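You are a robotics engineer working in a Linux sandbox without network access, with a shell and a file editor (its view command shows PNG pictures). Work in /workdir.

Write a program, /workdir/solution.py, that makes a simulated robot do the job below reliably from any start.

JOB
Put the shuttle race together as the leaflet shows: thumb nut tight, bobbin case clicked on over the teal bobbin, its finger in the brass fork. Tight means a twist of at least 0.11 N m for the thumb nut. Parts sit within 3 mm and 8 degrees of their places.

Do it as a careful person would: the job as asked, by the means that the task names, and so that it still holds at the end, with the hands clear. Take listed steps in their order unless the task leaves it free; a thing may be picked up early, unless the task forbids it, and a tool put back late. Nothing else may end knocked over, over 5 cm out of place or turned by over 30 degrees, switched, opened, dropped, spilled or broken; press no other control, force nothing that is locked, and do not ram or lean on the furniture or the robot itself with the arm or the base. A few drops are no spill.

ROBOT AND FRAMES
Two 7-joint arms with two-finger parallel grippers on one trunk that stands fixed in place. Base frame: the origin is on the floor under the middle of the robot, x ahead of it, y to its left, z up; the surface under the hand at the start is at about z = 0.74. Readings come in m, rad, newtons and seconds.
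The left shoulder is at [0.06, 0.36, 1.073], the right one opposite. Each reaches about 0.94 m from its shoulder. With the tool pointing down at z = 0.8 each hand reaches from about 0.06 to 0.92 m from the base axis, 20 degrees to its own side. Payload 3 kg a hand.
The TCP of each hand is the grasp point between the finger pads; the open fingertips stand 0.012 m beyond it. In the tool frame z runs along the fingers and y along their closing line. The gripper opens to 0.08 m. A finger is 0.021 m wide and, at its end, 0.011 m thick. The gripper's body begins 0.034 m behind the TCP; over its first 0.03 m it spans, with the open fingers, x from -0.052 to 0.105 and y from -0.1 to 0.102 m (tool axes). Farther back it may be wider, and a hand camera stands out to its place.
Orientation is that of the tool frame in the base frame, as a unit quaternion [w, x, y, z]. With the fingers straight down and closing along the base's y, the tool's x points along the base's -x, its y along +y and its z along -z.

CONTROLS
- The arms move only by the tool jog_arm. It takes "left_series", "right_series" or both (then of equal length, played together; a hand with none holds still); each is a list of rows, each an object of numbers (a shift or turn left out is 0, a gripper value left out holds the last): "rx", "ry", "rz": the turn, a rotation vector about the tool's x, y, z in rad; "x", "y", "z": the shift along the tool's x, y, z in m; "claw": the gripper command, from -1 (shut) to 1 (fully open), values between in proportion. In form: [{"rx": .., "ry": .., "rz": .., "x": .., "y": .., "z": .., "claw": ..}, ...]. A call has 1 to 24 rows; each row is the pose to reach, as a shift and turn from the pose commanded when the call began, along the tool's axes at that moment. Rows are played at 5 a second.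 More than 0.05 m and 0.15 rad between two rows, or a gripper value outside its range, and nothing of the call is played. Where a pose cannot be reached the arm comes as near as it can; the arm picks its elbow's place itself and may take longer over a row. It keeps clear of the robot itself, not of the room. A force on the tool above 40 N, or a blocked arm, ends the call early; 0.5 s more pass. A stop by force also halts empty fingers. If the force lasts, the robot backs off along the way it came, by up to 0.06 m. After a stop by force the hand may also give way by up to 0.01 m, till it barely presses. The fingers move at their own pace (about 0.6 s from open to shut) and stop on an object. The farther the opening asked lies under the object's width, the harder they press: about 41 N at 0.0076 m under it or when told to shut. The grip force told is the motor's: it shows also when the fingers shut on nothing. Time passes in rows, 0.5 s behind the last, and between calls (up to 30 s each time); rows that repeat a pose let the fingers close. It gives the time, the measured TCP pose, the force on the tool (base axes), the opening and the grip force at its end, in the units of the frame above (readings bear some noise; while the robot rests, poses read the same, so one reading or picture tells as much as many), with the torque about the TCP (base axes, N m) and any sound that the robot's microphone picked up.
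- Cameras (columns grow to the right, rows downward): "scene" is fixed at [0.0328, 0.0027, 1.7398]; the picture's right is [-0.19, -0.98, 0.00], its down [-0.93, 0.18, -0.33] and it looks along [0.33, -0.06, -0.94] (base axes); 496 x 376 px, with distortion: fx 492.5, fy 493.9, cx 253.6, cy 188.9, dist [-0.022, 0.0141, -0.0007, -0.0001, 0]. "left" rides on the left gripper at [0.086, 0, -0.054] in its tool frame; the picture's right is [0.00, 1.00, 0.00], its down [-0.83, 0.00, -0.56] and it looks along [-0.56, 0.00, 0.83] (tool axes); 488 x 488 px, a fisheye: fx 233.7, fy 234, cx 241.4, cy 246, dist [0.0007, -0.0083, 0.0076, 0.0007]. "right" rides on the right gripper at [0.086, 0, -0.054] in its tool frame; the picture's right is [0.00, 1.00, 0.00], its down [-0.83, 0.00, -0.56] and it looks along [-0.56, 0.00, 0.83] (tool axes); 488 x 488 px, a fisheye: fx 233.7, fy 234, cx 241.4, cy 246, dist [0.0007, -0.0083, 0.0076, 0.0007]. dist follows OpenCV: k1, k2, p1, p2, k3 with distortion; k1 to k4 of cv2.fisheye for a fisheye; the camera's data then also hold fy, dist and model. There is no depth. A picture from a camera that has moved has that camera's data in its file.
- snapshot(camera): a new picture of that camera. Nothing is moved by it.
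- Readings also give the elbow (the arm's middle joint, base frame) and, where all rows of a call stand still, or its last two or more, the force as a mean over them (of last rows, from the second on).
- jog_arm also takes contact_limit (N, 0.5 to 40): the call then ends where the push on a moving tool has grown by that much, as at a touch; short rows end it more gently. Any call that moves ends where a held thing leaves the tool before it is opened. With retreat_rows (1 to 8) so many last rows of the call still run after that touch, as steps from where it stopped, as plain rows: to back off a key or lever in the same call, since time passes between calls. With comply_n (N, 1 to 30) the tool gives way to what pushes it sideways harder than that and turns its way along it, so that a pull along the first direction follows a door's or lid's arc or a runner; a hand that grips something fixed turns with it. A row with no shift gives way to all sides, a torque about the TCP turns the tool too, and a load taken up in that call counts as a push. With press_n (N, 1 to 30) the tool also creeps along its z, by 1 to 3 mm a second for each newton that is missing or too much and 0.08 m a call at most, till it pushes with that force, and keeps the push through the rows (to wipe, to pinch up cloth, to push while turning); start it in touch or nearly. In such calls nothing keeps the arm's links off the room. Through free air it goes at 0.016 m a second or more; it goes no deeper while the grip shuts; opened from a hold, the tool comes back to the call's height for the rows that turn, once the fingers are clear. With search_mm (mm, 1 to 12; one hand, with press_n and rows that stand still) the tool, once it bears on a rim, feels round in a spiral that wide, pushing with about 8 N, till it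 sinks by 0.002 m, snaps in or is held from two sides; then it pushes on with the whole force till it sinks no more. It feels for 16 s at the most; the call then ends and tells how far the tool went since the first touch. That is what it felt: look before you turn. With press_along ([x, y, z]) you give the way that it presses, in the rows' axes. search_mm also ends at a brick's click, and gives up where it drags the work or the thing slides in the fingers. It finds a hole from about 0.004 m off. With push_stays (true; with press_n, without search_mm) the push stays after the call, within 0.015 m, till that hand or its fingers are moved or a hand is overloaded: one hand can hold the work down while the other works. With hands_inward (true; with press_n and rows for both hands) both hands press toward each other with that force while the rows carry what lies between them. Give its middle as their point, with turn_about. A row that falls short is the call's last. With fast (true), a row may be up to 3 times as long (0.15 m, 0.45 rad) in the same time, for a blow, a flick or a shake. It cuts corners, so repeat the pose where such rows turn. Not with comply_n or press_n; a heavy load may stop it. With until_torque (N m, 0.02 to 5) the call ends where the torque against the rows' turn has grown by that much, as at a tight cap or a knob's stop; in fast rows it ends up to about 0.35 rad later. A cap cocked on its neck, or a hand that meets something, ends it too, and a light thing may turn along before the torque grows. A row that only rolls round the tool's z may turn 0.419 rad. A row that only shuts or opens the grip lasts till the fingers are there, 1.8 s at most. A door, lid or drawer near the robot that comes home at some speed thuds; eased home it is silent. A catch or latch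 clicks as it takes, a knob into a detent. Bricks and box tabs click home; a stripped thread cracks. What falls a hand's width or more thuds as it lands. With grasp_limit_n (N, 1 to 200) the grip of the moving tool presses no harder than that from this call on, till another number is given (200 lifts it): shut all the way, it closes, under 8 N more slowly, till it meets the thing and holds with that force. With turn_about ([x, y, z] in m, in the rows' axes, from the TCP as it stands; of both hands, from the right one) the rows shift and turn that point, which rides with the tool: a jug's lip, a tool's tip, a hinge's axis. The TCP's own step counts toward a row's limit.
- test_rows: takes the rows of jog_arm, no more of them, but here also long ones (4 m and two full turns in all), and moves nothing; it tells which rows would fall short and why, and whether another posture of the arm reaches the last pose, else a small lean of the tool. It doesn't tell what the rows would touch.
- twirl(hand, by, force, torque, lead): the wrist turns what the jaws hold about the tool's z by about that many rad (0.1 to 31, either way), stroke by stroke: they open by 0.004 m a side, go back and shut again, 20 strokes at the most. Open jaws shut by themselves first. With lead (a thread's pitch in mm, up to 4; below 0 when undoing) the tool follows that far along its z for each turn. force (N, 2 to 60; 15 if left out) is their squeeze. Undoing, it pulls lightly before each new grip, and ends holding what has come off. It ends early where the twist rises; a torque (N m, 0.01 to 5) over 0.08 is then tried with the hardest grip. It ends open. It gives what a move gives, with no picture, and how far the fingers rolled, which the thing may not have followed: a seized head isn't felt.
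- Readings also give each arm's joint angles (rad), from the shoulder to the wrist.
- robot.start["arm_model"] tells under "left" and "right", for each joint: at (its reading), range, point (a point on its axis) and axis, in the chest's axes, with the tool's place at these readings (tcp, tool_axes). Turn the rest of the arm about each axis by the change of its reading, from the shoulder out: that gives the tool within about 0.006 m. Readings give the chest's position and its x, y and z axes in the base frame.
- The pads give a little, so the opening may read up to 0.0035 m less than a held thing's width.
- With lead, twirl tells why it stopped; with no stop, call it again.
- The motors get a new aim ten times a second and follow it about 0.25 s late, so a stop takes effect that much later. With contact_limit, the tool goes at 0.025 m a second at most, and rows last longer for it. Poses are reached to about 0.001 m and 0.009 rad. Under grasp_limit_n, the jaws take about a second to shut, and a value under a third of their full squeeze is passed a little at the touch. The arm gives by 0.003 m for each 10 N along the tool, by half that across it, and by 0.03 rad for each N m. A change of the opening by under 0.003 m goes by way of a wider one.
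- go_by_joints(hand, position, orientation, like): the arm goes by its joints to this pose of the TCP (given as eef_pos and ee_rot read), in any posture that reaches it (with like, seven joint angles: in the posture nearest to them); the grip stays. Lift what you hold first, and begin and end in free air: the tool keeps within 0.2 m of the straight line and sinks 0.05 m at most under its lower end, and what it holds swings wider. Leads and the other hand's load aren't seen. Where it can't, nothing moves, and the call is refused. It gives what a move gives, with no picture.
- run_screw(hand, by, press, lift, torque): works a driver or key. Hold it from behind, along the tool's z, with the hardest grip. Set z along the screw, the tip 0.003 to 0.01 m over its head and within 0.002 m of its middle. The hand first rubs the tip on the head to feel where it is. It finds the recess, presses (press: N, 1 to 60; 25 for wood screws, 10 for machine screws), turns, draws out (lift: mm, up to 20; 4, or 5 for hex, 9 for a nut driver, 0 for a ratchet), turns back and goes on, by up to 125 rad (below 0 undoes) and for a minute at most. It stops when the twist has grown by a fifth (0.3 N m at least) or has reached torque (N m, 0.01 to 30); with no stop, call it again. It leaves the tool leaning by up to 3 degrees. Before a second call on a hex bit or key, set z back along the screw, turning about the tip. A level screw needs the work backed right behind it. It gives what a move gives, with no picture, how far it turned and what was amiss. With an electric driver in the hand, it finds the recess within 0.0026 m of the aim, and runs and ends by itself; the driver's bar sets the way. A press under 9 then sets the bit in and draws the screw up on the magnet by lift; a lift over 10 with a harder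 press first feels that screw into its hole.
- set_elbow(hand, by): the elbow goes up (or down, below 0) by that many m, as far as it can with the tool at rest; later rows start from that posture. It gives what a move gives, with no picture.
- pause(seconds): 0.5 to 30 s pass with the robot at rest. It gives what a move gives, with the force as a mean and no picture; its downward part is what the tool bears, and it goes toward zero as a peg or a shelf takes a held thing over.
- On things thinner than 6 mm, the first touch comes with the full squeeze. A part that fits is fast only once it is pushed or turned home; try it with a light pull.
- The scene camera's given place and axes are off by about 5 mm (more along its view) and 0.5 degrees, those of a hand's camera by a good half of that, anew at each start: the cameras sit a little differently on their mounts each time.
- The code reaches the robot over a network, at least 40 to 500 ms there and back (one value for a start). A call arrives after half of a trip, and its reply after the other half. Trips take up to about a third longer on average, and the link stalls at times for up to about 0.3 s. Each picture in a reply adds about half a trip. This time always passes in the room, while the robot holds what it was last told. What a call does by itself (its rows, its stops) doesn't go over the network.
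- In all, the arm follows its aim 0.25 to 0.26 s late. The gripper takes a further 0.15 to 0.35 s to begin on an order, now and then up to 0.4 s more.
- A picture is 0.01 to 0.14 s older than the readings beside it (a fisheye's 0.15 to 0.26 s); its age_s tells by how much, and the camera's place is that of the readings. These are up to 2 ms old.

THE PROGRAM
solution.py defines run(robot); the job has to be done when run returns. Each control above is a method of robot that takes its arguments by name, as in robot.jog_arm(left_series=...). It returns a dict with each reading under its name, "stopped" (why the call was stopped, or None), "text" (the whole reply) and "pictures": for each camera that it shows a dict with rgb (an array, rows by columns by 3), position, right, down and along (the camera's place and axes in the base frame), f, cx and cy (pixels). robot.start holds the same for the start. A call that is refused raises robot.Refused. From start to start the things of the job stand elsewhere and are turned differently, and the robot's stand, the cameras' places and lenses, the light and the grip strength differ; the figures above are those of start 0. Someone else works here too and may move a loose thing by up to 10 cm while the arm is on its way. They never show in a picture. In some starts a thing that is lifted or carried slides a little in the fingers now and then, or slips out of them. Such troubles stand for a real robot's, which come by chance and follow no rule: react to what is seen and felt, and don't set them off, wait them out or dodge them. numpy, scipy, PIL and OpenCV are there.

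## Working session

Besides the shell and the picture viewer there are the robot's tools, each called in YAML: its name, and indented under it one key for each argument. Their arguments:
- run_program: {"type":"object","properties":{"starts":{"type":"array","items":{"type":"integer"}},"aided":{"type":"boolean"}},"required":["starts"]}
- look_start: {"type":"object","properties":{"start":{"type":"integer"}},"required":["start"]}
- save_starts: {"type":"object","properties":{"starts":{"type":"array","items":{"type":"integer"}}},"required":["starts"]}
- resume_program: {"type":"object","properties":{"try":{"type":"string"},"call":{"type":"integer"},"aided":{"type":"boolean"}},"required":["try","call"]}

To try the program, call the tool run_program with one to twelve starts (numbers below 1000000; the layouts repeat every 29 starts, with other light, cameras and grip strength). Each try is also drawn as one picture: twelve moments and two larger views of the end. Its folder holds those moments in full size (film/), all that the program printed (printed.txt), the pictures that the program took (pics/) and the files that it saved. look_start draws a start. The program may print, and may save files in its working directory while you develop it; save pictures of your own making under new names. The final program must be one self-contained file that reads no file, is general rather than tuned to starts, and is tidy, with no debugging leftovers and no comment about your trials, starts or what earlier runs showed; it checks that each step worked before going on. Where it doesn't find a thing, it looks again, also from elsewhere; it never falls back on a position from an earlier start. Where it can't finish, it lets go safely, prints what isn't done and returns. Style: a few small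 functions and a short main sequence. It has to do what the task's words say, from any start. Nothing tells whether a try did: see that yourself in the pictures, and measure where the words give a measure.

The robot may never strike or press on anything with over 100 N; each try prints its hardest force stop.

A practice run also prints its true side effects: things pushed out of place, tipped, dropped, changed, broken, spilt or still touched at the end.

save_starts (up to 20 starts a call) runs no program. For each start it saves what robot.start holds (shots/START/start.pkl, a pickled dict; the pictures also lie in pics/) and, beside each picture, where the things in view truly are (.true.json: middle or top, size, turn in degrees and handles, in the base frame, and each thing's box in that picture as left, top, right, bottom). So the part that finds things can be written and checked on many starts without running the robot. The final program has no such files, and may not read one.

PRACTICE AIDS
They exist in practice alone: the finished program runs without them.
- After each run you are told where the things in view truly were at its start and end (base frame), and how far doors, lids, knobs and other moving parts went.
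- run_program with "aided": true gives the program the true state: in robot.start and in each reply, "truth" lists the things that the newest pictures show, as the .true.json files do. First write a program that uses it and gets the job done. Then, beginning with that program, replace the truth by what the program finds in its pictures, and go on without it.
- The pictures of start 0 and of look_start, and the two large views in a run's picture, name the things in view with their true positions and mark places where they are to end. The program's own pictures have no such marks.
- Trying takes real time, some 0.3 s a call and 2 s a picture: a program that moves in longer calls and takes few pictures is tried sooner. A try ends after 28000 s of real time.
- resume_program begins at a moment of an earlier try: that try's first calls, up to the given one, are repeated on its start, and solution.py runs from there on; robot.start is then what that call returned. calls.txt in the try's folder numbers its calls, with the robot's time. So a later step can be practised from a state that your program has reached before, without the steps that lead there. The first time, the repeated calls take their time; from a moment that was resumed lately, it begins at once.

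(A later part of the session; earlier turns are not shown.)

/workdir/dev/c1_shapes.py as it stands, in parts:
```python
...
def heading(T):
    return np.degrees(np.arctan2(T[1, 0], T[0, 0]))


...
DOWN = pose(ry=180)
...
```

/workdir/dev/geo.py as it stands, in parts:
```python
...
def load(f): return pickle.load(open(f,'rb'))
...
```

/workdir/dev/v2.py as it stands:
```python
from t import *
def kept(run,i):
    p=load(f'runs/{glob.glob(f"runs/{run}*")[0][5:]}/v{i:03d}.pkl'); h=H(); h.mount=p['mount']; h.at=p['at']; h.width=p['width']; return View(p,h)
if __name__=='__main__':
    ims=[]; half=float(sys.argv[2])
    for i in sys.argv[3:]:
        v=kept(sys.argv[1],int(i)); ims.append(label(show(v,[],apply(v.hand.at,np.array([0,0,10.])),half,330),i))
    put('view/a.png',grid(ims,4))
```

run_program:
  starts: [2,30,31,37,38,41]
  aided: true

```text
start 2: the program ran to its end; ended at 160 s after 132 calls; force stops 2, the hardest at 40 N; side effects: none; picture: runs/024_start2/film.png
truly, at the start (base frame, m): shuttle race middle [0.481, 0.012, 0.761], turned 160.0 degrees; shuttle hook middle [0.629, 0.013, 0.749], turned -20.0 degrees; teal bobbin middle [0.65, -0.106, 0.746], turned 116.0 degrees; race ring middle [0.468, 0.131, 0.746], turned -88.0 degrees; thumb nut middle [0.534, 0.12, 0.748], turned 28.0 degrees; bobbin case middle [0.516, -0.344, 0.749], turned 176.0 degrees; shuttle parts tray middle [0.48, -0.204, 0.747], turned -89.0 degrees; yellow t-shirt middle [0.756, 0.35, 0.777]; leaflet middle [0.806, -0.072, 0.873], turned -92.0 degrees; green long-sleeved top middle [0.753, -0.453, 0.769]
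truly, at the end (base frame, m): shuttle race middle [0.481, 0.012, 0.761], turned 160.0 degrees; shuttle hook middle [0.629, 0.011, 0.749], turned -20.0 degrees; teal bobbin middle [0.65, -0.107, 0.746], turned 112.0 degrees; race ring middle [0.468, 0.131, 0.746], turned -88.0 degrees; thumb nut middle [0.533, 0.12, 0.748], turned 30.0 degrees; bobbin case middle [0.515, -0.345, 0.749], turned 175.0 degrees; leaflet middle [0.806, -0.072, 0.873], turned -92.0 degrees; shuttle parts tray middle [0.483, -0.208, 0.747], turned -89.0 degrees; green long-sleeved top middle [0.753, -0.453, 0.769]
[3] hook 0 [16.8 16.8 16.8 16.8 16.8 16.8] slid [0.03 0.09 0.4 ] tilt 1 12.6 t 19.4
[6] bobbin 0 [18.9 18.9 18.9 18.9 18.9 18.9] slid [-0.22  0.28  1.4 ] tilt 0 10.8 t 38.5
[6]   jog stopped in row 6 (right hand): the force on the tool changed by as much as was asked; the commanded pose now l [ 0.35 -0.47  0.4   0.01 -0.23  0.16] {'contact_limit': 5}
[9] ring 0 [13.7 13.7 13.7 13.7 13.7 13.7] slid [ 0.6  -0.08  0.3 ] tilt 0 12.7 t 59.0
[11]   jog stopped in row 1 (right hand): the held thing left the tool; the commanded pose is now the measured one [ 0.81 -0.02 -0.3   0.14 -0.08 -0.13] {}
[12] nut 0 [19.  14.9] slid [ 0.81  0.34 19.9 ] tilt 0 0.0 t 75.6
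[15] case 0 [24.1 24.1 24.1 24.1 24.1 24.1] slid [ 0.04 -0.2   0.32] tilt 0 12.2 t 93.2
[15]   jog stopped in row 6 (right hand): the force on the tool changed by as much as was asked; the commanded pose now l [ 0.84  0.17 -3.1  -0.11 -0.04  0.1 ] {'contact_limit': 5}
[18] nut 1 [18.9 18.9 18.9 18.9 18.9 18.9] slid [-0.28 -0.73 -0.2 ] tilt 0 20.9 t 114.2
[19]   jog stopped in row 4 (right hand): the force on the tool passed its limit at 40 N (the readings are from after the [ 0.48  0.66 -3.6  -0.17 -0.19 -0.03] {}
[21] case 1 [23.5 23.5 23.5 23.5 23.5 23.5] slid [-0.04  0.16 -0.68] tilt 0 21.4 t 134.8
[21]   jog stopped in row 6 (right hand): the force on the tool passed its limit at 40 N (the readings are from after the [-0.22 -0.19 -3.   -0.11 -0.04 -0.03] {'contact_limit': 5}
[24] bobbin 1 [18.7 18.7 18.7 18.7 18.7 18.7] slid [-0.99 -0.02  0.5 ] tilt 1 20.9 t 155.0

start 30: the program ran to its end; ended at 174 s after 144 calls; force stops 1, the hardest at 40 N; side effects: none; picture: runs/024_start30/film.png
truly, at the start (base frame, m): shuttle race middle [0.605, -0.076, 0.761], turned -8.0 degrees; shuttle hook middle [0.647, -0.209, 0.749], turned -94.0 degrees; teal bobbin middle [0.606, -0.385, 0.746], turned -108.0 degrees; race ring middle [0.49, 0.071, 0.746], turned -139.0 degrees; thumb nut middle [0.635, -0.319, 0.748], turned -35.0 degrees; bobbin case middle [0.511, -0.334, 0.755], turned 46.0 degrees; shuttle parts tray middle [0.525, -0.26, 0.747], turned -90.0 degrees; green long-sleeved top middle [0.753, -0.503, 0.769]; leaflet middle [0.813, -0.154, 0.873], turned -99.0 degrees; yellow t-shirt middle [0.756, 0.3, 0.777]
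truly, at the end (base frame, m): shuttle race middle [0.605, -0.076, 0.761], turned -8.0 degrees; shuttle hook middle [0.652, -0.269, 0.749], turned -94.0 degrees; teal bobbin middle [0.608, -0.392, 0.746], turned -71.0 degrees; race ring middle [0.49, 0.07, 0.746], turned -140.0 degrees; thumb nut middle [0.635, -0.319, 0.748], turned -37.0 degrees; bobbin case middle [0.512, -0.332, 0.755], turned 45.0 degrees; shuttle parts tray middle [0.527, -0.258, 0.747], turned -90.0 degrees; green long-sleeved top middle [0.753, -0.503, 0.769]; leaflet middle [0.834, -0.155, 0.873], turned -97.0 degrees
[4] hook 0 [16.5 16.5 16.5 16.5 16.5 16.5] slid [ 1.09 -0.49  0.03] tilt 1 15.6 t 25.4
[5]   jog None [-0.54 -0.75 -8.1  -1.02 -0.05 -0.2 ] {}
[5]   jog stopped in row 1 (right hand): the force on the tool passed its limit at 40 N (the readings are from after the [-2.09  2.17 -1.06  0.3   0.12  0.  ] {}
[7] bobbin 0 [21.8 18.6 18.6 18.6 18.6 18.6] slid [-1.93  1.01 48.19] tilt 0 0.0 t 47.4
[7]   jog stopped in row 6 (right hand): the force on the tool changed by as much as was asked; the commanded pose now l [ 0.14 -0.01 -8.   -0.21  0.09 -0.2 ] {'contact_limit': 5}
[10] ring 0 [13.2 13.2 13.2 13.2 13.2 13.2] slid [-0.18  0.51  0.7 ] tilt 0 17.5 t 69.8
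[11]   jog None [ 0.47  0.77 -6.9  -0.05 -0.22 -0.04] {}
[12]   jog None [ 0.93 -1.32  7.3  -0.22  0.05  0.07] {}
[13] nut 0 [18.9 18.9 18.9 18.9 18.9 18.9] slid [ 0.39 -0.33  0.6 ] tilt 1 16.9 t 91.8
[13]   jog stopped in row 6 (right hand): the force on the tool changed by as much as was asked; the commanded pose now l [-1.54  0.72 -5.8   0.36  0.04 -0.04] {'contact_limit': 5}
[16] case 0 [24. 24. 24. 24. 24. 24.] slid [-0.17  0.69  0.3 ] tilt 0 16.1 t 111.1
[17]   jog None [-0.15  1.97 -6.5   0.66  0.32 -0.12] {}
[18]   jog None [-0.62 -1.03  8.3  -0.61 -0.09 -0.12] {}
[19] nut 1 [18.6 18.6 18.6 18.6 18.6 18.6] slid [ 0.55  1.03 -0.61] tilt 1 28.3 t 130.2
[19]   jog stopped in row 6 (right hand): the force on the tool changed by as much as was asked; the commanded pose now l [-0.36 -0.05 -5.8   0.45 -0.1   0.02] {'contact_limit': 5}
[22] case 1 [23.6 23.6 23.6 23.6 23.6 23.6] slid [ 0.27 -0.67  0.6 ] tilt 0 27.9 t 149.5
[22]   jog stopped in row 6 (right hand): the force on the tool changed by as much as was asked; the commanded pose now l [ 0.52  0.08  1.7   0.09 -0.24  0.09] {'contact_limit': 5}
[23]   jog None [-0.2  -0.47 -8.2  -0.39 -0.48  0.02] {}
[24]   jog None [ 1.46 -1.75  6.8   0.36  0.01  0.02] {}
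[25] bobbin 1 [18.3 18.3 18.3 18.3 18.3 18.3] slid [ 0.88 -0.32  0.31] tilt 1 28.3 t 168.7
[25]   jog stopped in row 6 (right hand): the force on the tool changed by as much as was asked; the commanded pose now l [-0.7   1.96 -7.4   0.14  0.44  0.02] {'contact_limit': 5}

start 31: the program ran to its end; ended at 153 s after 133 calls; force stops 2, the hardest at 40 N; side effects: none; picture: runs/024_start31/film.png
truly, at the start (base frame, m): shuttle race middle [0.481, 0.012, 0.761], turned 160.0 degrees; shuttle hook middle [0.629, 0.013, 0.749], turned -20.0 degrees; teal bobbin middle [0.65, -0.106, 0.746], turned 116.0 degrees; race ring middle [0.468, 0.131, 0.746], turned -88.0 degrees; thumb nut middle [0.534, 0.12, 0.748], turned 28.0 degrees; bobbin case middle [0.516, -0.344, 0.749], turned 176.0 degrees; leaflet middle [0.806, -0.072, 0.873], turned -92.0 degrees; shuttle parts tray middle [0.48, -0.204, 0.747], turned -89.0 degrees; yellow t-shirt middle [0.756, 0.35, 0.777]; green long-sleeved top middle [0.753, -0.453, 0.769]
truly, at the end (base frame, m): shuttle race middle [0.481, 0.012, 0.761], turned 160.0 degrees; shuttle hook middle [0.628, 0.013, 0.749], turned -20.0 degrees; teal bobbin middle [0.649, -0.108, 0.746], turned 114.0 degrees; race ring middle [0.472, 0.131, 0.746], turned -89.0 degrees; thumb nut middle [0.528, 0.127, 0.748], turned 30.0 degrees; bobbin case middle [0.515, -0.345, 0.749], turned 171.0 degrees; leaflet middle [0.806, -0.072, 0.873], turned -92.0 degrees; shuttle parts tray middle [0.486, -0.21, 0.747], turned -89.0 degrees; green long-sleeved top middle [0.753, -0.453, 0.769]
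[3] hook 0 [16.5 16.5 16.5 16.5 16.5 16.5] slid [-0.06  0.25  0.01] tilt 0 17.2 t 18.7
[6] bobbin 0 [18.8 18.8 18.8 18.8 18.8 18.8] slid [-0.34 -0.53  3.2 ] tilt 0 13.4 t 36.9
[6]   jog stopped in row 6 (right hand): the force on the tool changed by as much as was asked; the commanded pose now l [ 0.95 -0.4  -1.7   0.12 -0.11  0.04] {'contact_limit': 5}
[8]   jog stopped in row 1 (right hand): the held thing left the tool; the commanded pose is now the measured one [ 0.68  0.06 18.9   0.12 -0.11  0.05] {}
[9] ring 0 [13. 10. 10.] slid [-4.   -0.4  21.11] tilt 0 0.2 t 53.8
[12] nut 0 [18.4 18.4 18.4 18.4 18.4 18.4] slid [ 0.66 -0.42 -0.2 ] tilt 0 21.1 t 69.0
[12]   jog stopped in row 6 (right hand): the force on the tool changed by as much as was asked; the commanded pose now l [  0.67   0.53 -11.     0.11   0.02  -0.06] {'contact_limit': 5}
[12]   jog stopped in row 1 (right hand): the force on the tool passed its limit at 40 N (the readings are from after the [ 0.83  0.37 -0.3   0.1   0.13 -0.06] {}
[15] case 0 [23.9 23.9 23.9 23.9 23.9 23.9] slid [-0.54  0.36  0.12] tilt 0 20.0 t 88.1
[15]   jog stopped in row 6 (right hand): the force on the tool changed by as much as was asked; the commanded pose now l [-0.29  0.01 -2.9   0.04 -0.11 -0.16] {'contact_limit': 5}
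[18] nut 1 [18.6 18.6 18.6 18.6 18.6 18.6] slid [ 0.16  0.74 -0.  ] tilt 0 36.1 t 108.6
[19]   jog stopped in row 1 (right hand): the force on the tool passed its limit at 40 N (the readings are from after the [-1.38 -0.41 -3.8  -0.11 -0.04 -0.18] {}
[21] case 1 [24.7 24.7 24.7 24.7 24.7 24.7] slid [-1.46  0.55 55.8 ] tilt 0 0.0 t 128.0
[21]   jog stopped in row 6 (right hand): the force on the tool changed by as much as was asked; the commanded pose now l [ 1.03 -0.07 -2.9   0.   -0.   -0.18] {'contact_limit': 5}
[24] bobbin 1 [18.5 18.5 18.5 18.5 18.5 18.5] slid [-0.05  0.09  0.7 ] tilt 0 35.4 t 147.4

start 37: the program ran to its end; ended at 166 s after 137 calls; force stops 0; side effects: none; picture: runs/024_start37/film.png
truly, at the start (base frame, m): shuttle race middle [0.479, 0.08, 0.761], turned 104.0 degrees; shuttle hook middle [0.543, -0.03, 0.749], turned -175.0 degrees; teal bobbin middle [0.369, 0.131, 0.746], turned -142.0 degrees; race ring middle [0.308, -0.036, 0.746], turned 100.0 degrees; thumb nut middle [0.48, -0.366, 0.748], turned 73.0 degrees; bobbin case middle [0.29, -0.272, 0.749], turned 49.0 degrees; leaflet middle [0.709, -0.073, 0.873], turned -91.0 degrees; yellow t-shirt middle [0.656, 0.35, 0.777]; shuttle parts tray middle [0.425, -0.21, 0.747], turned -90.0 degrees; green long-sleeved top middle [0.653, -0.453, 0.769]
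truly, at the end (base frame, m): shuttle race middle [0.479, 0.08, 0.761], turned 104.0 degrees; shuttle hook middle [0.471, -0.019, 0.749], turned -179.0 degrees; teal bobbin middle [0.369, 0.128, 0.746], turned -146.0 degrees; race ring middle [0.308, -0.036, 0.746], turned 100.0 degrees; thumb nut middle [0.48, -0.367, 0.748], turned 72.0 degrees; shuttle parts tray middle [0.425, -0.21, 0.747], turned -90.0 degrees; yellow t-shirt middle [0.656, 0.35, 0.777]; folded blue t-shirt middle [0.6, 0.186, 0.476], turned -89.0 degrees; leaflet middle [0.709, -0.073, 0.873], turned -91.0 degrees; folded teal t-shirt middle [0.61, 0.19, 0.455], turned -91.0 degrees; pouch middle [0.527, -0.075, 0.459], turned -90.0 degrees
truly, parts that move: mailer left front ear turns from 90 (shut) to 0 (open) degrees: -0 at the start, -0 to -0 on the way, -0 at the end; mailer front wall turns from 90 (shut) to 0 (open) degrees: 0 at the start, 0 to 0 on the way, 0 at the end
[4] hook 0 [16.6 16.6 16.6 16.6 16.6 16.6] slid [-0.04 -0.32  0.21] tilt 1 17.4 t 22.6
[6]   jog stopped in row 1 (right hand): the held thing left the tool; the commanded pose is now the measured one [ 1.21  1.37 -0.4   0.21 -0.14 -0.15] {}
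[7] bobbin 0 [19.6 19.6 19.6 16.4] slid [ 1.07 -0.29 60.21] tilt 0 0.1 t 41.6
[10] ring 0 [13.3 13.3 13.3 13.3 13.3 13.3] slid [ 0.25 -0.26  0.8 ] tilt 0 18.8 t 59.0
[13] nut 0 [18.7 18.7 18.7 18.7 18.7 18.7] slid [-0.11  0.72  0.3 ] tilt 0 17.8 t 79.6
[15]   jog None [ 0.5   0.66 11.6  -0.15 -0.17  0.08] {}
[15]   jog None [ 0.53  0.47 31.6  -0.15 -0.17  0.08] {}
[15]   jog None [ 13.03 -78.45  31.6   -0.15  -0.17   0.08] {}
[15]   jog None [ 0.53  0.47 31.6  -0.15 -0.17  0.08] {}
[16] case 0 [23.7 23.7 23.7 23.7 23.7 23.7] slid [-0.81 -0.02 -0.6 ] tilt 0 17.3 t 100.0
[19] nut 1 [18.3 18.3 18.3 18.3 18.3 18.3] slid [-0.21 -0.78  0.2 ] tilt 0 43.8 t 120.3
[21]   jog None [ 0.62 -0.74 10.7   0.07  0.09 -0.08] {}
[21]   jog None [ 0.8  -0.61 30.1   0.07  0.09 -0.17] {}
[21]   jog None [ 13.23 -79.73  30.     0.24   0.1   -0.17] {}
[21]   jog None [ 0.72 -0.72 30.    0.24  0.1  -0.08] {}
[22] case 1 [23.3 23.3 23.2 23.2 23.2 23.2] slid [-0.07  0.18  0.33] tilt 0 44.0 t 140.8
[25] bobbin 1 [19.  19.  19.  19.  19.1 19.1] slid [ 0.57 -0.82 -0.1 ] tilt 1 44.1 t 160.6

start 38: the program ran to its end; ended at 193 s after 142 calls; force stops 0; side effects: none; picture: runs/024_start38/film.png
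truly, at the start (base frame, m): shuttle race middle [0.426, 0.225, 0.761], turned 4.0 degrees; shuttle hook middle [0.331, -0.14, 0.749], turned -51.0 degrees; teal bobbin middle [0.57, 0.196, 0.746], turned 155.0 degrees; race ring middle [0.351, 0.125, 0.746], turned 155.0 degrees; thumb nut middle [0.568, 0.074, 0.748], turned -159.0 degrees; bobbin case middle [0.463, 0.029, 0.755], turned 40.0 degrees; leaflet middle [0.724, 0.063, 0.873], turned -82.0 degrees; shuttle parts tray middle [0.479, -0.072, 0.747], turned -92.0 degrees; green long-sleeved top middle [0.703, -0.303, 0.769]; yellow t-shirt middle [0.706, 0.499, 0.777]
truly, at the end (base frame, m): shuttle race middle [0.426, 0.225, 0.761], turned 4.0 degrees; shuttle hook middle [0.341, -0.229, 0.749], turned -57.0 degrees; teal bobbin middle [0.571, 0.194, 0.746], turned 152.0 degrees; race ring middle [0.351, 0.125, 0.746], turned 155.0 degrees; thumb nut middle [0.568, 0.073, 0.748], turned -159.0 degrees; bobbin case middle [0.463, 0.029, 0.755], turned 39.0 degrees; leaflet middle [0.724, 0.063, 0.873], turned -82.0 degrees; shuttle parts tray middle [0.479, -0.072, 0.747], turned -92.0 degrees; yellow t-shirt middle [0.706, 0.499, 0.777]
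[3]   jog None [-10.58  15.22   0.5    0.1   -0.05  -0.13] {}
[4] hook 0 [16.5 16.5 16.5 16.5 16.5 16.5] slid [0.11 0.05 2.98] tilt 0 20.8 t 31.6
[4]   jog stopped in row 6 (right hand): the force on the tool changed by as much as was asked; the commanded pose now l [ 0.78 -0.06 -1.8  -0.2   0.11  0.23] {'contact_limit': 5}
[7] bobbin 0 [18.8 18.8 18.8 18.8 18.8 18.8] slid [ 0.11 -0.09  0.1 ] tilt 0 16.5 t 54.6
[10] ring 0 [13.3 13.3 13.3 13.3 13.3 13.3] slid [-0.44 -0.24  0.4 ] tilt 0 20.1 t 76.5
[13] nut 0 [19.1 19.1 19.1 19.1 19.1 19.1] slid [0.37 1.   0.1 ] tilt 0 20.1 t 98.1
[16] case 0 [23.8 23.8 23.8 23.8 23.8 23.8] slid [0.4 0.8 0.3] tilt 0 19.7 t 120.2
[19] nut 1 [18.5 18.5 18.5 18.5 18.5 18.5] slid [ 0.11  0.02 -0.  ] tilt 0 41.0 t 142.8
[22] case 1 [23.7 23.7 23.7 23.7 23.7 23.7] slid [0.5 0.6 0.4] tilt 0 41.1 t 164.5
[25] bobbin 1 [18.4 18.4 18.4 18.4 18.4 18.4] slid [ 0.51  0.51 -0.2 ] tilt 0 41.1 t 186.7

start 41: the program ran to its end; ended at 174 s after 137 calls; force stops 1, the hardest at 40 N; side effects: none; picture: runs/024_start41/film.png
truly, at the start (base frame, m): shuttle race middle [0.632, 0.18, 0.761], turned 46.0 degrees; shuttle hook middle [0.705, -0.28, 0.749], turned -151.0 degrees; teal bobbin middle [0.493, 0.031, 0.746], turned 96.0 degrees; race ring middle [0.77, -0.013, 0.746], turned 92.0 degrees; thumb nut middle [0.516, -0.164, 0.748], turned -161.0 degrees; bobbin case middle [0.608, -0.293, 0.749], turned 98.0 degrees; shuttle parts tray middle [0.664, -0.088, 0.747], turned -67.0 degrees; green long-sleeved top middle [0.853, -0.353, 0.769]
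truly, at the end (base frame, m): shuttle race middle [0.632, 0.18, 0.761], turned 46.0 degrees; shuttle hook middle [0.705, -0.28, 0.749], turned -151.0 degrees; teal bobbin middle [0.493, 0.031, 0.746], turned 95.0 degrees; race ring middle [0.77, -0.012, 0.746], turned 92.0 degrees; thumb nut middle [0.516, -0.162, 0.748], turned -151.0 degrees; bobbin case middle [0.61, -0.294, 0.749], turned 96.0 degrees; shuttle parts tray middle [0.664, -0.088, 0.747], turned -67.0 degrees; leaflet middle [0.923, 0.09, 0.873], turned -89.0 degrees
[3] hook 0 [16.5 16.5 16.5 16.5 16.5 16.5] slid [ 0.27  0.24 -0.1 ] tilt 0 12.3 t 18.9
[6] bobbin 0 [19.4 19.4 19.4 19.4 19.4 19.4] slid [ 0.36 -0.49 -0.2 ] tilt 0 12.4 t 41.2
[7]   jog stopped in row 4 (right hand): the force on the tool passed its limit at 40 N (the readings are from after the [ 0.24 -0.83 -4.7   0.23 -0.11  0.05] {}
[9] ring 0 [13.1 13.1 13.1 13.1 13.1 13.1] slid [ 1.15 -1.14  5.1 ] tilt 11 14.9 t 62.1
[9]   jog stopped in row 6 (right hand): the force on the tool changed by as much as was asked; the commanded pose now l [-0.51  0.65 -3.8   0.23 -0.11  0.05] {'contact_limit': 5}
[12] nut 0 [19.1 19.1 19.1 19.1 19.1 19.1] slid [-0.26  0.53  0.7 ] tilt 0 17.8 t 83.4
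[15] case 0 [23.9 23.9 23.9 23.9 23.9 23.9] slid [-0.04 -0.43 -0.19] tilt 0 15.3 t 104.0
[18] nut 1 [18.8 18.8 18.8 18.8 18.8 18.8] slid [ 0.09  0.58 -0.2 ] tilt 0 31.4 t 125.5
[21] case 1 [23.4 23.4 23.4 23.4 23.4 23.4] slid [ 0.43 -0.63  0.1 ] tilt 0 32.0 t 146.2
[24] bobbin 1 [19.1 19.1 19.1 19.1 19.1 19.1] slid [ 0.91 -0.2   0.1 ] tilt 0 31.8 t 168.0
```

View /workdir/runs/024_start30/film.png

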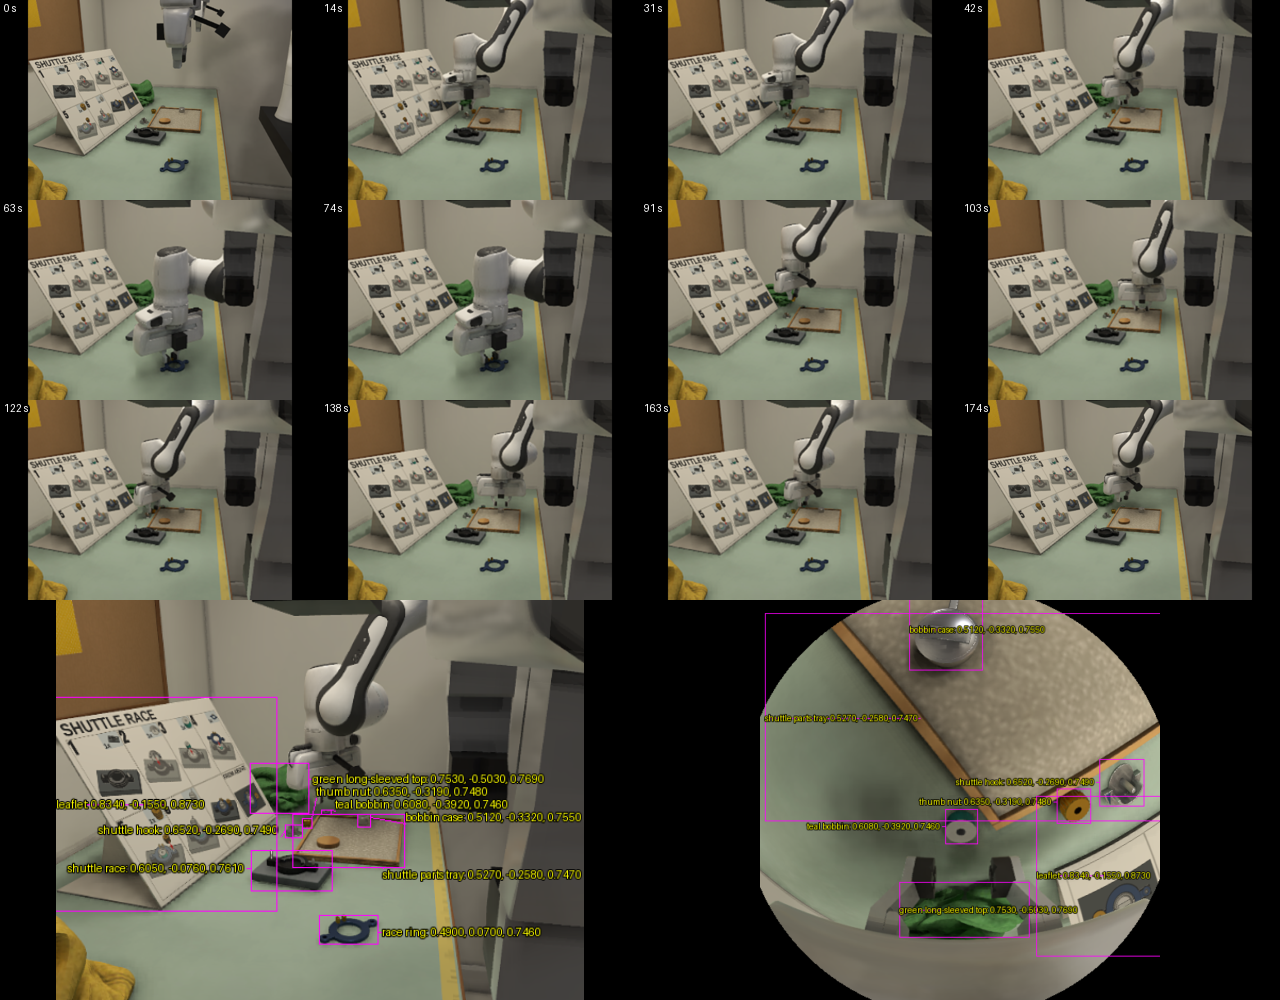

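```bash
cd /workdir; python3 - <<'E'
import pickle,json
s=pickle.load(open('shots/1/start.pkl','rb'))
print(s['arm_model']['right']); print(s.keys())
E
cat > dev/t3.py <<'E'
from v2 import *
for run,ii in [('024_start30',range(1,26)),('024_start37',[14,15,16])]:
  for i in ii:
    v=kept(run,i); a=v.picture['aim']; print(i,v.hand.at[:3,3],round(heading(v.hand.at@DOWN)),(v.hand.at-a)[:3,3])
E
python3 dev/t3.py
```

```text
{'at': [-0.17104, -0.392, 0.00681, 2.46249, 0.00297, 1.07093, -0.16633], 'range': [[-2.86234, 2.86234], [-1.72788, 1.72788], [-2.86234, 2.86234], [0.10472, 3.03687], [-2.86234, 2.86234], [-0.57596, 3.12414], [-3.64774, 2.07694]], 'point': [[0.06, -0.36, 0.0], [0.06, -0.36, 0.0], [-0.0589, -0.3394, 0.292], [0.0163, -0.3519, 0.3236], [0.3877, -0.414, 0.2119], [0.3877, -0.414, 0.2119], [0.4745, -0.4285, 0.1049]], 'axis': [[0.0, 0.0, 1.0], [0.1703, 0.9854, 0.0], [-0.3764, 0.065, 0.9242], [0.1641, 0.9864, -0.0026], [0.8656, -0.1452, -0.4793], [0.1655, 0.9862, 0.0], [0.0, -0.0001, -1.0]], 'slides': [False, False, False, False, False, False, False], 'tcp': [0.4745, -0.4285, 0.0049], 'tool_axes': [[-1.0, -0.0001, 0.0], [-0.0001, 1.0, -0.0001], [0.0, -0.0001, -1.0]]}
dict_keys(['stopped', 'text', 'time_s', 'left_eef_pos', 'left_ee_rot', 'left_wrist_force', 'left_torque', 'left_gripper_width', 'left_gripper_force', 'left_joint angles', 'left_elbow', 'right_eef_pos', 'right_ee_rot', 'right_wrist_force', 'right_torque', 'right_gripper_width', 'right_gripper_force', 'right_joint angles', 'right_elbow', 'chest position', 'chest axes', 'pictures', 'arm_model'])
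1 [ 648.9 -205.5  784.2] 121 [ 0.41  0.1  -0.3 ]
2 [ 654.  -266.7  785.3] 121 [-0.49 -1.1   0.8 ]
3 [ 654.2 -266.3  759. ] 121 [-0.29 -0.7  -0.5 ]
4 [ 654.3 -266.6  820. ] 121 [-0.19 -1.    0.5 ]
5 [ 604.2 -384.9  778. ] -48 [-1.8  0.1 -1.5]
6 [ 608.7 -386.   764.1] -48 [-0.1  0.   0.4]
7 [ 606.7 -385.5  812.3] -48 [ 0.7 -0.5 -2.2]
8 [503.6  54.4 783.4] 131 [-2.67  2.12  0.2 ]
9 [504.5  53.4 757.8] 131 [-1.77  1.12 -0.4 ]
10 [503.   50.6 816.5] 131 [-3.27 -1.68 -1.7 ]
11 [ 634.4 -318.8  780.1] -25 [-0.6  0.2 -0.9]
12 [ 635.6 -318.2  762.7] -25 [ 0.7 -0.1 -0.2]
13 [ 635.2 -318.   818.3] -25 [0.2 1.  2.3]
14 [ 515.8 -336.   791.3] -84 [0.63 1.03 1.3 ]
15 [ 515.4 -337.5  765.1] -84 [ 0.23 -0.47  0.1 ]
16 [ 515.7 -337.4  825.4] -84 [ 0.53 -0.37  0.4 ]
17 [ 638.2 -318.6  780.4] -26 [ 2.2  0.4 -0.6]
18 [ 638.5 -317.8  762.9] -26 [ 1.5 -0.5  0.4]
19 [ 633.5 -316.9  816.3] -26 [-2.5  2.1  0.3]
20 [ 518.2 -330.7  787.9] -84 [-0.97  2.33 -2.1 ]
21 [ 518.7 -332.6  764.3] -84 [-0.47  0.43 -0.7 ]
22 [ 519.4 -331.8  823.9] -84 [ 0.23  1.23 -1.1 ]
23 [ 606.7 -393.4  782.5] -35 [-0.3  0.6  3. ]
24 [ 608.1 -393.7  762.8] -35 [1.2 0.8 0.1]
25 [ 607.3 -391.9  815.1] -35 [0.3 2.1 0.6]
14 [ 294.1 -275.9  784.5] 99 [-0.28 -0.09  0.5 ]
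15 [ 294.9 -276.6  759. ] 99 [ 0.52 -0.79  0.  ]
16 [ 294.  -276.4  787.4] 99 [0. 0. 0.]
```

```bash
cd /workdir && ls && ls dev runs && cat dev/c1_shapes.py dev/c2_vision.py
```

```text
data
dev
pics
runs
shots
solution.py
start0
view
dev:
X.pkl
build.py
c1_shapes.py
c2_vision.py
c4_hand.py
col.py
collect.py
dbg.py
exp1.py
exp2.py
exp3.py
fit0.py
geo.py
layouts.txt
leaf.py
lib0.py
measure.py
mos.py
parts.py
parts2.py
sheet.py
t.py
t1.py
t2.py
t3.py
v1.py
v2.py

runs:
002_start1
004_start0
005_start0
006_start22
007_start8
008_start8
009_start2
010_start2
011_start0
011_start1
011_start3
011_start4
011_start5
011_start6
012_start10
012_start11
012_start12
012_start13
012_start14
012_start15
012_start16
012_start17
012_start2
012_start7
012_start8
012_start9
013_start18
013_start19
013_start20
013_start21
013_start22
013_start23
013_start24
013_start25
013_start26
013_start27
013_start28
014_start2
015_start2
016_start2
017_start2
018_start2
019_start2
020_start2
021_start2
022_start2
023_start2
024_start2
024_start30
024_start31
024_start37
024_start38
024_start41
"""Puts the shuttle race together: hook, bobbin, ring, thumb nut, bobbin case.

Lengths are in mm and angles in degrees. A pose is a 4 x 4 matrix.
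"""
from functools import lru_cache

import cv2
import numpy as np
from numpy.linalg import inv, norm
from scipy import ndimage
from scipy.spatial.transform import Rotation

TABLE = 740.0


# ---------------------------------------------------------------- poses

def pose(x=0, y=0, z=0, rx=0, ry=0, rz=0):
    """The pose with this shift and rotation vector."""
    T = np.eye(4)
    T[:3, :3] = Rotation.from_rotvec([rx, ry, rz], degrees=True).as_matrix()
    T[:3, 3] = x, y, z
    return T


def numbers(T):
    """The shift and rotation vector of a pose."""
    return np.r_[T[:3, 3], Rotation.from_matrix(T[:3, :3]).as_rotvec(degrees=True)]


def apply(T, points):
    return points @ T[:3, :3].T + T[:3, 3]


def heading(T):
    return np.degrees(np.arctan2(T[1, 0], T[0, 0]))


def lean(T):
    return np.degrees(np.arccos(np.clip(T[2, 2], -1, 1)))


def wrap(angle):
    return (angle + 180) % 360 - 180


DOWN = pose(ry=180)


# ---------------------------------------------------------------- shapes

def box(x0, x1, y0, y1, z0, z1):
    return ('box', x0, x1, y0, y1, z0, z1)


def tube(outer, z0, z1, inner=0, arc=(0, 360), x=0, y=0):
    return ('tube', x, y, inner, outer, *np.radians(arc), z0, z1)


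# Each part stands on z = 0 and is turned as in the finished race: stud towards +x, fork towards +y.
SHAPES = {
    'race': (box(-58, 58, -36, 36, 2.6, 14.4), tube(27, 14.4, 21.7), tube(27, 21.7, 27, 21.5),
             tube(21.5, 21.7, 27, 14.7, (186, 354)), box(-42.5, -25, -6.5, 6.5, 14.4, 27),
             box(25, 42.5, -6.5, 6.5, 14.4, 27), tube(2.45, 27, 34.3, x=-37), tube(2.45, 27, 41.8, x=37)),
    'hook': (tube(13.9, 0, 1.2), tube(21, 0, 4.7, 13.1, (3, 177)), tube(14.83, 4.7, 14.3, 13.1, (18, 162)),
             tube(2.6, 1.2, 16.4)),
    'bobbin': (tube(10.25, 0, 0.6, 3), tube(9.7, 0.6, 10.4, 3), tube(10.25, 10.4, 11, 3)),
    'ring': (tube(26.9, 0, 4.2, 16.5), tube(6.9, 0, 4.2, 3, x=37), tube(6.9, 0, 4.2, 3, x=-37),
             box(24, 33, -4.9, 4.9, 0, 4.2), box(-33, -24, -4.9, 4.9, 0, 4.2),
             box(2.9, 6.9, 18.2, 23.9, 4.2, 12.15), box(-6.9, -2.9, 18.2, 23.9, 4.2, 12.15)),
    'nut': (tube(8.5, 0, 1.7, 2.75), tube(6.7, 1.7, 6, 2.75), tube(9.6, 6, 15.4, 2.75)),
    'case': (tube(12.3, 0, 16.5), box(-1.5, 1.5, 10, 23.8, 13.4, 16.3), box(-9.5, 9.5, -2.8, 2.8, 16.5, 18.4)),
    'tray': (box(-95, 95, -115, 115, 0, 6), box(-95, -89, -115, 115, 6, 11), box(89, 95, -115, 115, 6, 11),
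             box(-89, 89, -115, -109, 6, 11), box(-89, 89, 109, 115, 6, 11), tube(22, 6, 15, x=45, y=48)),
}


def inside(shape, points):
    x, y, z = np.moveaxis(points, -1, 0)
    hit = np.zeros(x.shape, bool)
    for kind, *size, z0, z1 in shape:
        if kind == 'box':
            here = (x > size[0]) & (x < size[1]) & (y > size[2]) & (y < size[3])
        else:
            cx, cy, inner, outer, a0, a1 = size
            r = np.hypot(x - cx, y - cy)
            here = (r >= inner) & (r < outer)
            if a1 - a0 < 6:
                here &= (np.arctan2(y - cy, x - cx) - a0) % (2 * np.pi) < a1 - a0
        hit |= here & (z >= z0) & (z < z1)
    return hit


def dotted(lines):
    """Points about 1 mm apart on polylines, as rows of position and tangent."""
    rows = [np.zeros((0, 6))]
    for line in lines:
        for a, b in zip(np.array(line, float), np.array(line[1:], float)):
            n = max(1, round(norm(b - a)))
            along = (np.arange(n)[:, None] + 0.5) / n
            rows.append(np.c_[a + (b - a) * along, np.tile((b - a) / norm(b - a), (n, 1))])
    return np.vstack(rows)


def filled_around(shape, edge):
    """How many of twelve points round each edge point lie in the shape."""
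    u = np.cross(edge[:, 3:], [0, 0, 1])
    u[norm(u, axis=1) < 0.5] = 1, 0, 0
    v = np.cross(edge[:, 3:], u)
    return sum(inside(shape, edge[:, :3] + 0.25 * (np.cos(a) * u + np.sin(a) * v))
               for a in np.radians(np.arange(15, 360, 30)))


@lru_cache(None)
def creases(shape):
    lines = []
    for kind, *size, z0, z1 in shape:
        if kind == 'box':
            corners = [(size[i], size[j]) for i, j in ((0, 2), (1, 2), (1, 3), (0, 3))]
            outlines = [corners + corners[:1]]
        else:
            cx, cy, inner, outer, a0, a1 = size
            outlines = [[(cx + r * np.cos(a), cy + r * np.sin(a)) for a in np.linspace(a0, a1, int(r * (a1 - a0)) + 6)]
                        for r in (inner, outer) if r]
            corners = [arc[end] for end in (0, -1) for arc in outlines] if a1 - a0 < 6 else []
            outlines += [corners[:2], corners[2:]]
        lines += [[(*p, z) for p in outline] for outline in outlines for z in (z0, z1)]
        lines += [[(*p, z0), (*p, z1)] for p in corners]
    edge = dotted(lines)
    return edge[np.isin(filled_around(shape, edge), (2, 3, 4, 8, 9, 10))]


def contours(shape, eye):
    """The lines along which the round sides turn away from the eye."""
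    lines = []
    for _, cx, cy, _, outer, a0, a1, z0, z1 in (solid for solid in shape if solid[0] == 'tube'):
        far = np.hypot(eye[0] - cx, eye[1] - cy)
        for side in (-1, 1) if far > outer + 15 else ():
            a = np.arctan2(eye[1] - cy, eye[0] - cx) + side * np.arccos(outer / far)
            if (a - a0) % (2 * np.pi) < a1 - a0:
                lines.append([(cx + outer * np.cos(a), cy + outer * np.sin(a), z) for z in (z0, z1)])
    edge = dotted(lines)
    return edge[filled_around(shape, edge) < 8]


def visible_edges(shape, T, eye, others=()):
    """The edges of a shape at pose T that are hidden neither by itself nor by the other (shape, pose) pairs."""
    eye = apply(inv(T), eye)
    edge = np.vstack([creases(shape), contours(shape, eye)])
    sight = eye - edge[:, :3]
    sight /= norm(sight, axis=1)[:, None]
    rays = edge[:, None, :3] + sight[:, None] * np.r_[0.3:6:0.5, 6:45:1.2][:, None] + [0, 0, 0.01]
    hidden = inside(shape, rays).any(1)
    for other, where in others:
        hidden |= inside(other, apply(inv(where) @ T, rays[:, 1:])).any(1)
    return edge[~hidden]


# ---------------------------------------------------------------- pictures

class View:
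    """A hand camera's picture. Its hand's mount corrects the camera's given place."""

    def __init__(self, picture, hand):
        self.picture, self.hand = picture, hand
        self.given = np.eye(4)
        self.given[:3] = np.c_[picture['right'], picture['down'], picture['along'], apply(hand.at, CAMERA)]
        bright, red, blue = cv2.split(cv2.cvtColor(picture['rgb'].astype(np.float32), cv2.COLOR_RGB2YCrCb))
        self.light = cv2.merge([cv2.GaussianBlur(channel, (0, 0), blur) * gain / np.median(bright)
                                for channel, blur, gain in ((bright, 0.5, 1), (red, 0.8, 4), (blue, 0.8, 4))])

    @property
    def eye(self):
        return (self.given @ self.hand.mount)[:3, 3]

    def pixels(self, points, change=np.eye(4)):
        x, y, z = np.moveaxis(apply(inv(self.given @ self.hand.mount @ change), points), -1, 0)
        r, lens = np.hypot(x, y) + 1e-9, self.picture
        angle = np.arctan2(r, z)
        scale = angle * np.polyval([*lens['dist'][3::-1], 1], angle ** 2) / r
        return np.stack([lens['f'] * x * scale + lens['cx'], lens['fy'] * y * scale + lens['cy']], -1)

    def shows(self, pixels, lowest=400):
        middle = (np.array(self.light.shape[1::-1]) - 1) / 2
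        return (norm(pixels - middle, axis=-1) < middle.min() - 8) & (pixels[..., 1] < lowest)

    def sample(self, pixels):
        return cv2.remap(self.light, pixels.astype(np.float32), None, cv2.INTER_CUBIC)

    def nearest_edge(self, pixels, normals, reach):
        """How far along each normal the nearest edge of the picture lies, and how distinct it is (0 to 1)."""
        t = np.arange(-reach - 1, reach + 1.01, 0.25)
        line = pixels[:, None] + t[:, None] * normals[:, None]
        half = 0.5 * normals[:, None, ::-1] * [1, -1]
        profile = (self.sample(line + half) + self.sample(line - half)) / 2
        slope, t = norm(profile[:, 4:] - profile[:, :-4], axis=-1), t[3:-3]
        before, here, after = slope[:, :-2], slope[:, 1:-1], slope[:, 2:]
        peaks = (here > before) & (here >= after)
        best = np.arange(len(pixels)), (peaks * here / (here + 0.15) * np.exp(-(t / reach) ** 2)).argmax(1)
        between = (before - after)[best] / np.minimum((before - 2 * here + after)[best], -1e-6)
        return t[best[1]] + np.clip(between, -1, 1) / 8, peaks[best] / (1 + (0.05 / (here[best] + 1e-6)) ** 2)


def edge_equations(view, edge, T, reach, with_mount):
    """Per edge point: its change with the six numbers of the pose (and the mount), its error and its weight."""
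    points = apply(T, edge[:, :3])
    pixels = view.pixels(points)
    tangent = view.pixels(apply(T, edge[:, :3] + edge[:, 3:])) - pixels
    length = norm(tangent, axis=1) + 1e-9
    normals = tangent[:, ::-1] * [1, -1] / length[:, None]
    error, weight = view.nearest_edge(pixels, normals, reach)
    nudges = [pose(*nudge) for nudge in np.eye(6) * 0.01]
    moved = [view.pixels(apply(T @ nudge, edge[:, :3])) for nudge in nudges]
    moved += [view.pixels(points, nudge) if with_mount else pixels for nudge in nudges]
    share = view.shows(pixels) * length / length.max()
    return ((np.array(moved) - pixels) * normals).sum(-1).T / 0.01, error, weight * share, share


def fit(views, shape, T, give, others=(), reaches=(5, 4, 3, 2, 1.5, 1.5), with_mount=False):
    """Draws a shape's edges onto those of the pictures, from pose T on, which may give by so much in each of its
    six numbers. Returns the pose and the share of the edges that the pictures bear out."""
    stiffness = 1 / np.r_[give, 3, 3, 3, 0.5, 0.5, 0.5] ** 2
    first, hand = T, views[0].hand
    for step, reach in enumerate(reaches):
        if step % 3 == 0:
            edges = [visible_edges(shape, T, view.eye, others) for view in views]
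        rows = [edge_equations(view, edge, T, reach, with_mount) for view, edge in zip(views, edges) if len(edge)]
        if not rows:
            return T, 0
        change, error, weight, share = (np.concatenate(column) for column in zip(*rows))
        support = (weight * np.exp(-(error / 0.7) ** 2)).sum() / max(share.sum(), 20)
        weight = weight / (1 + (error / (0.3 * reach)) ** 2)
        so_far = np.r_[numbers(inv(first) @ T), numbers(hand.mount) * with_mount]
        delta = np.linalg.solve(change.T @ (change * weight[:, None]) + np.diag(stiffness),
                                change.T @ (weight * error) - stiffness * so_far)
        T = T @ pose(*delta[:6])
        hand.mount = hand.mount @ pose(*delta[6:])
    return T, support
```

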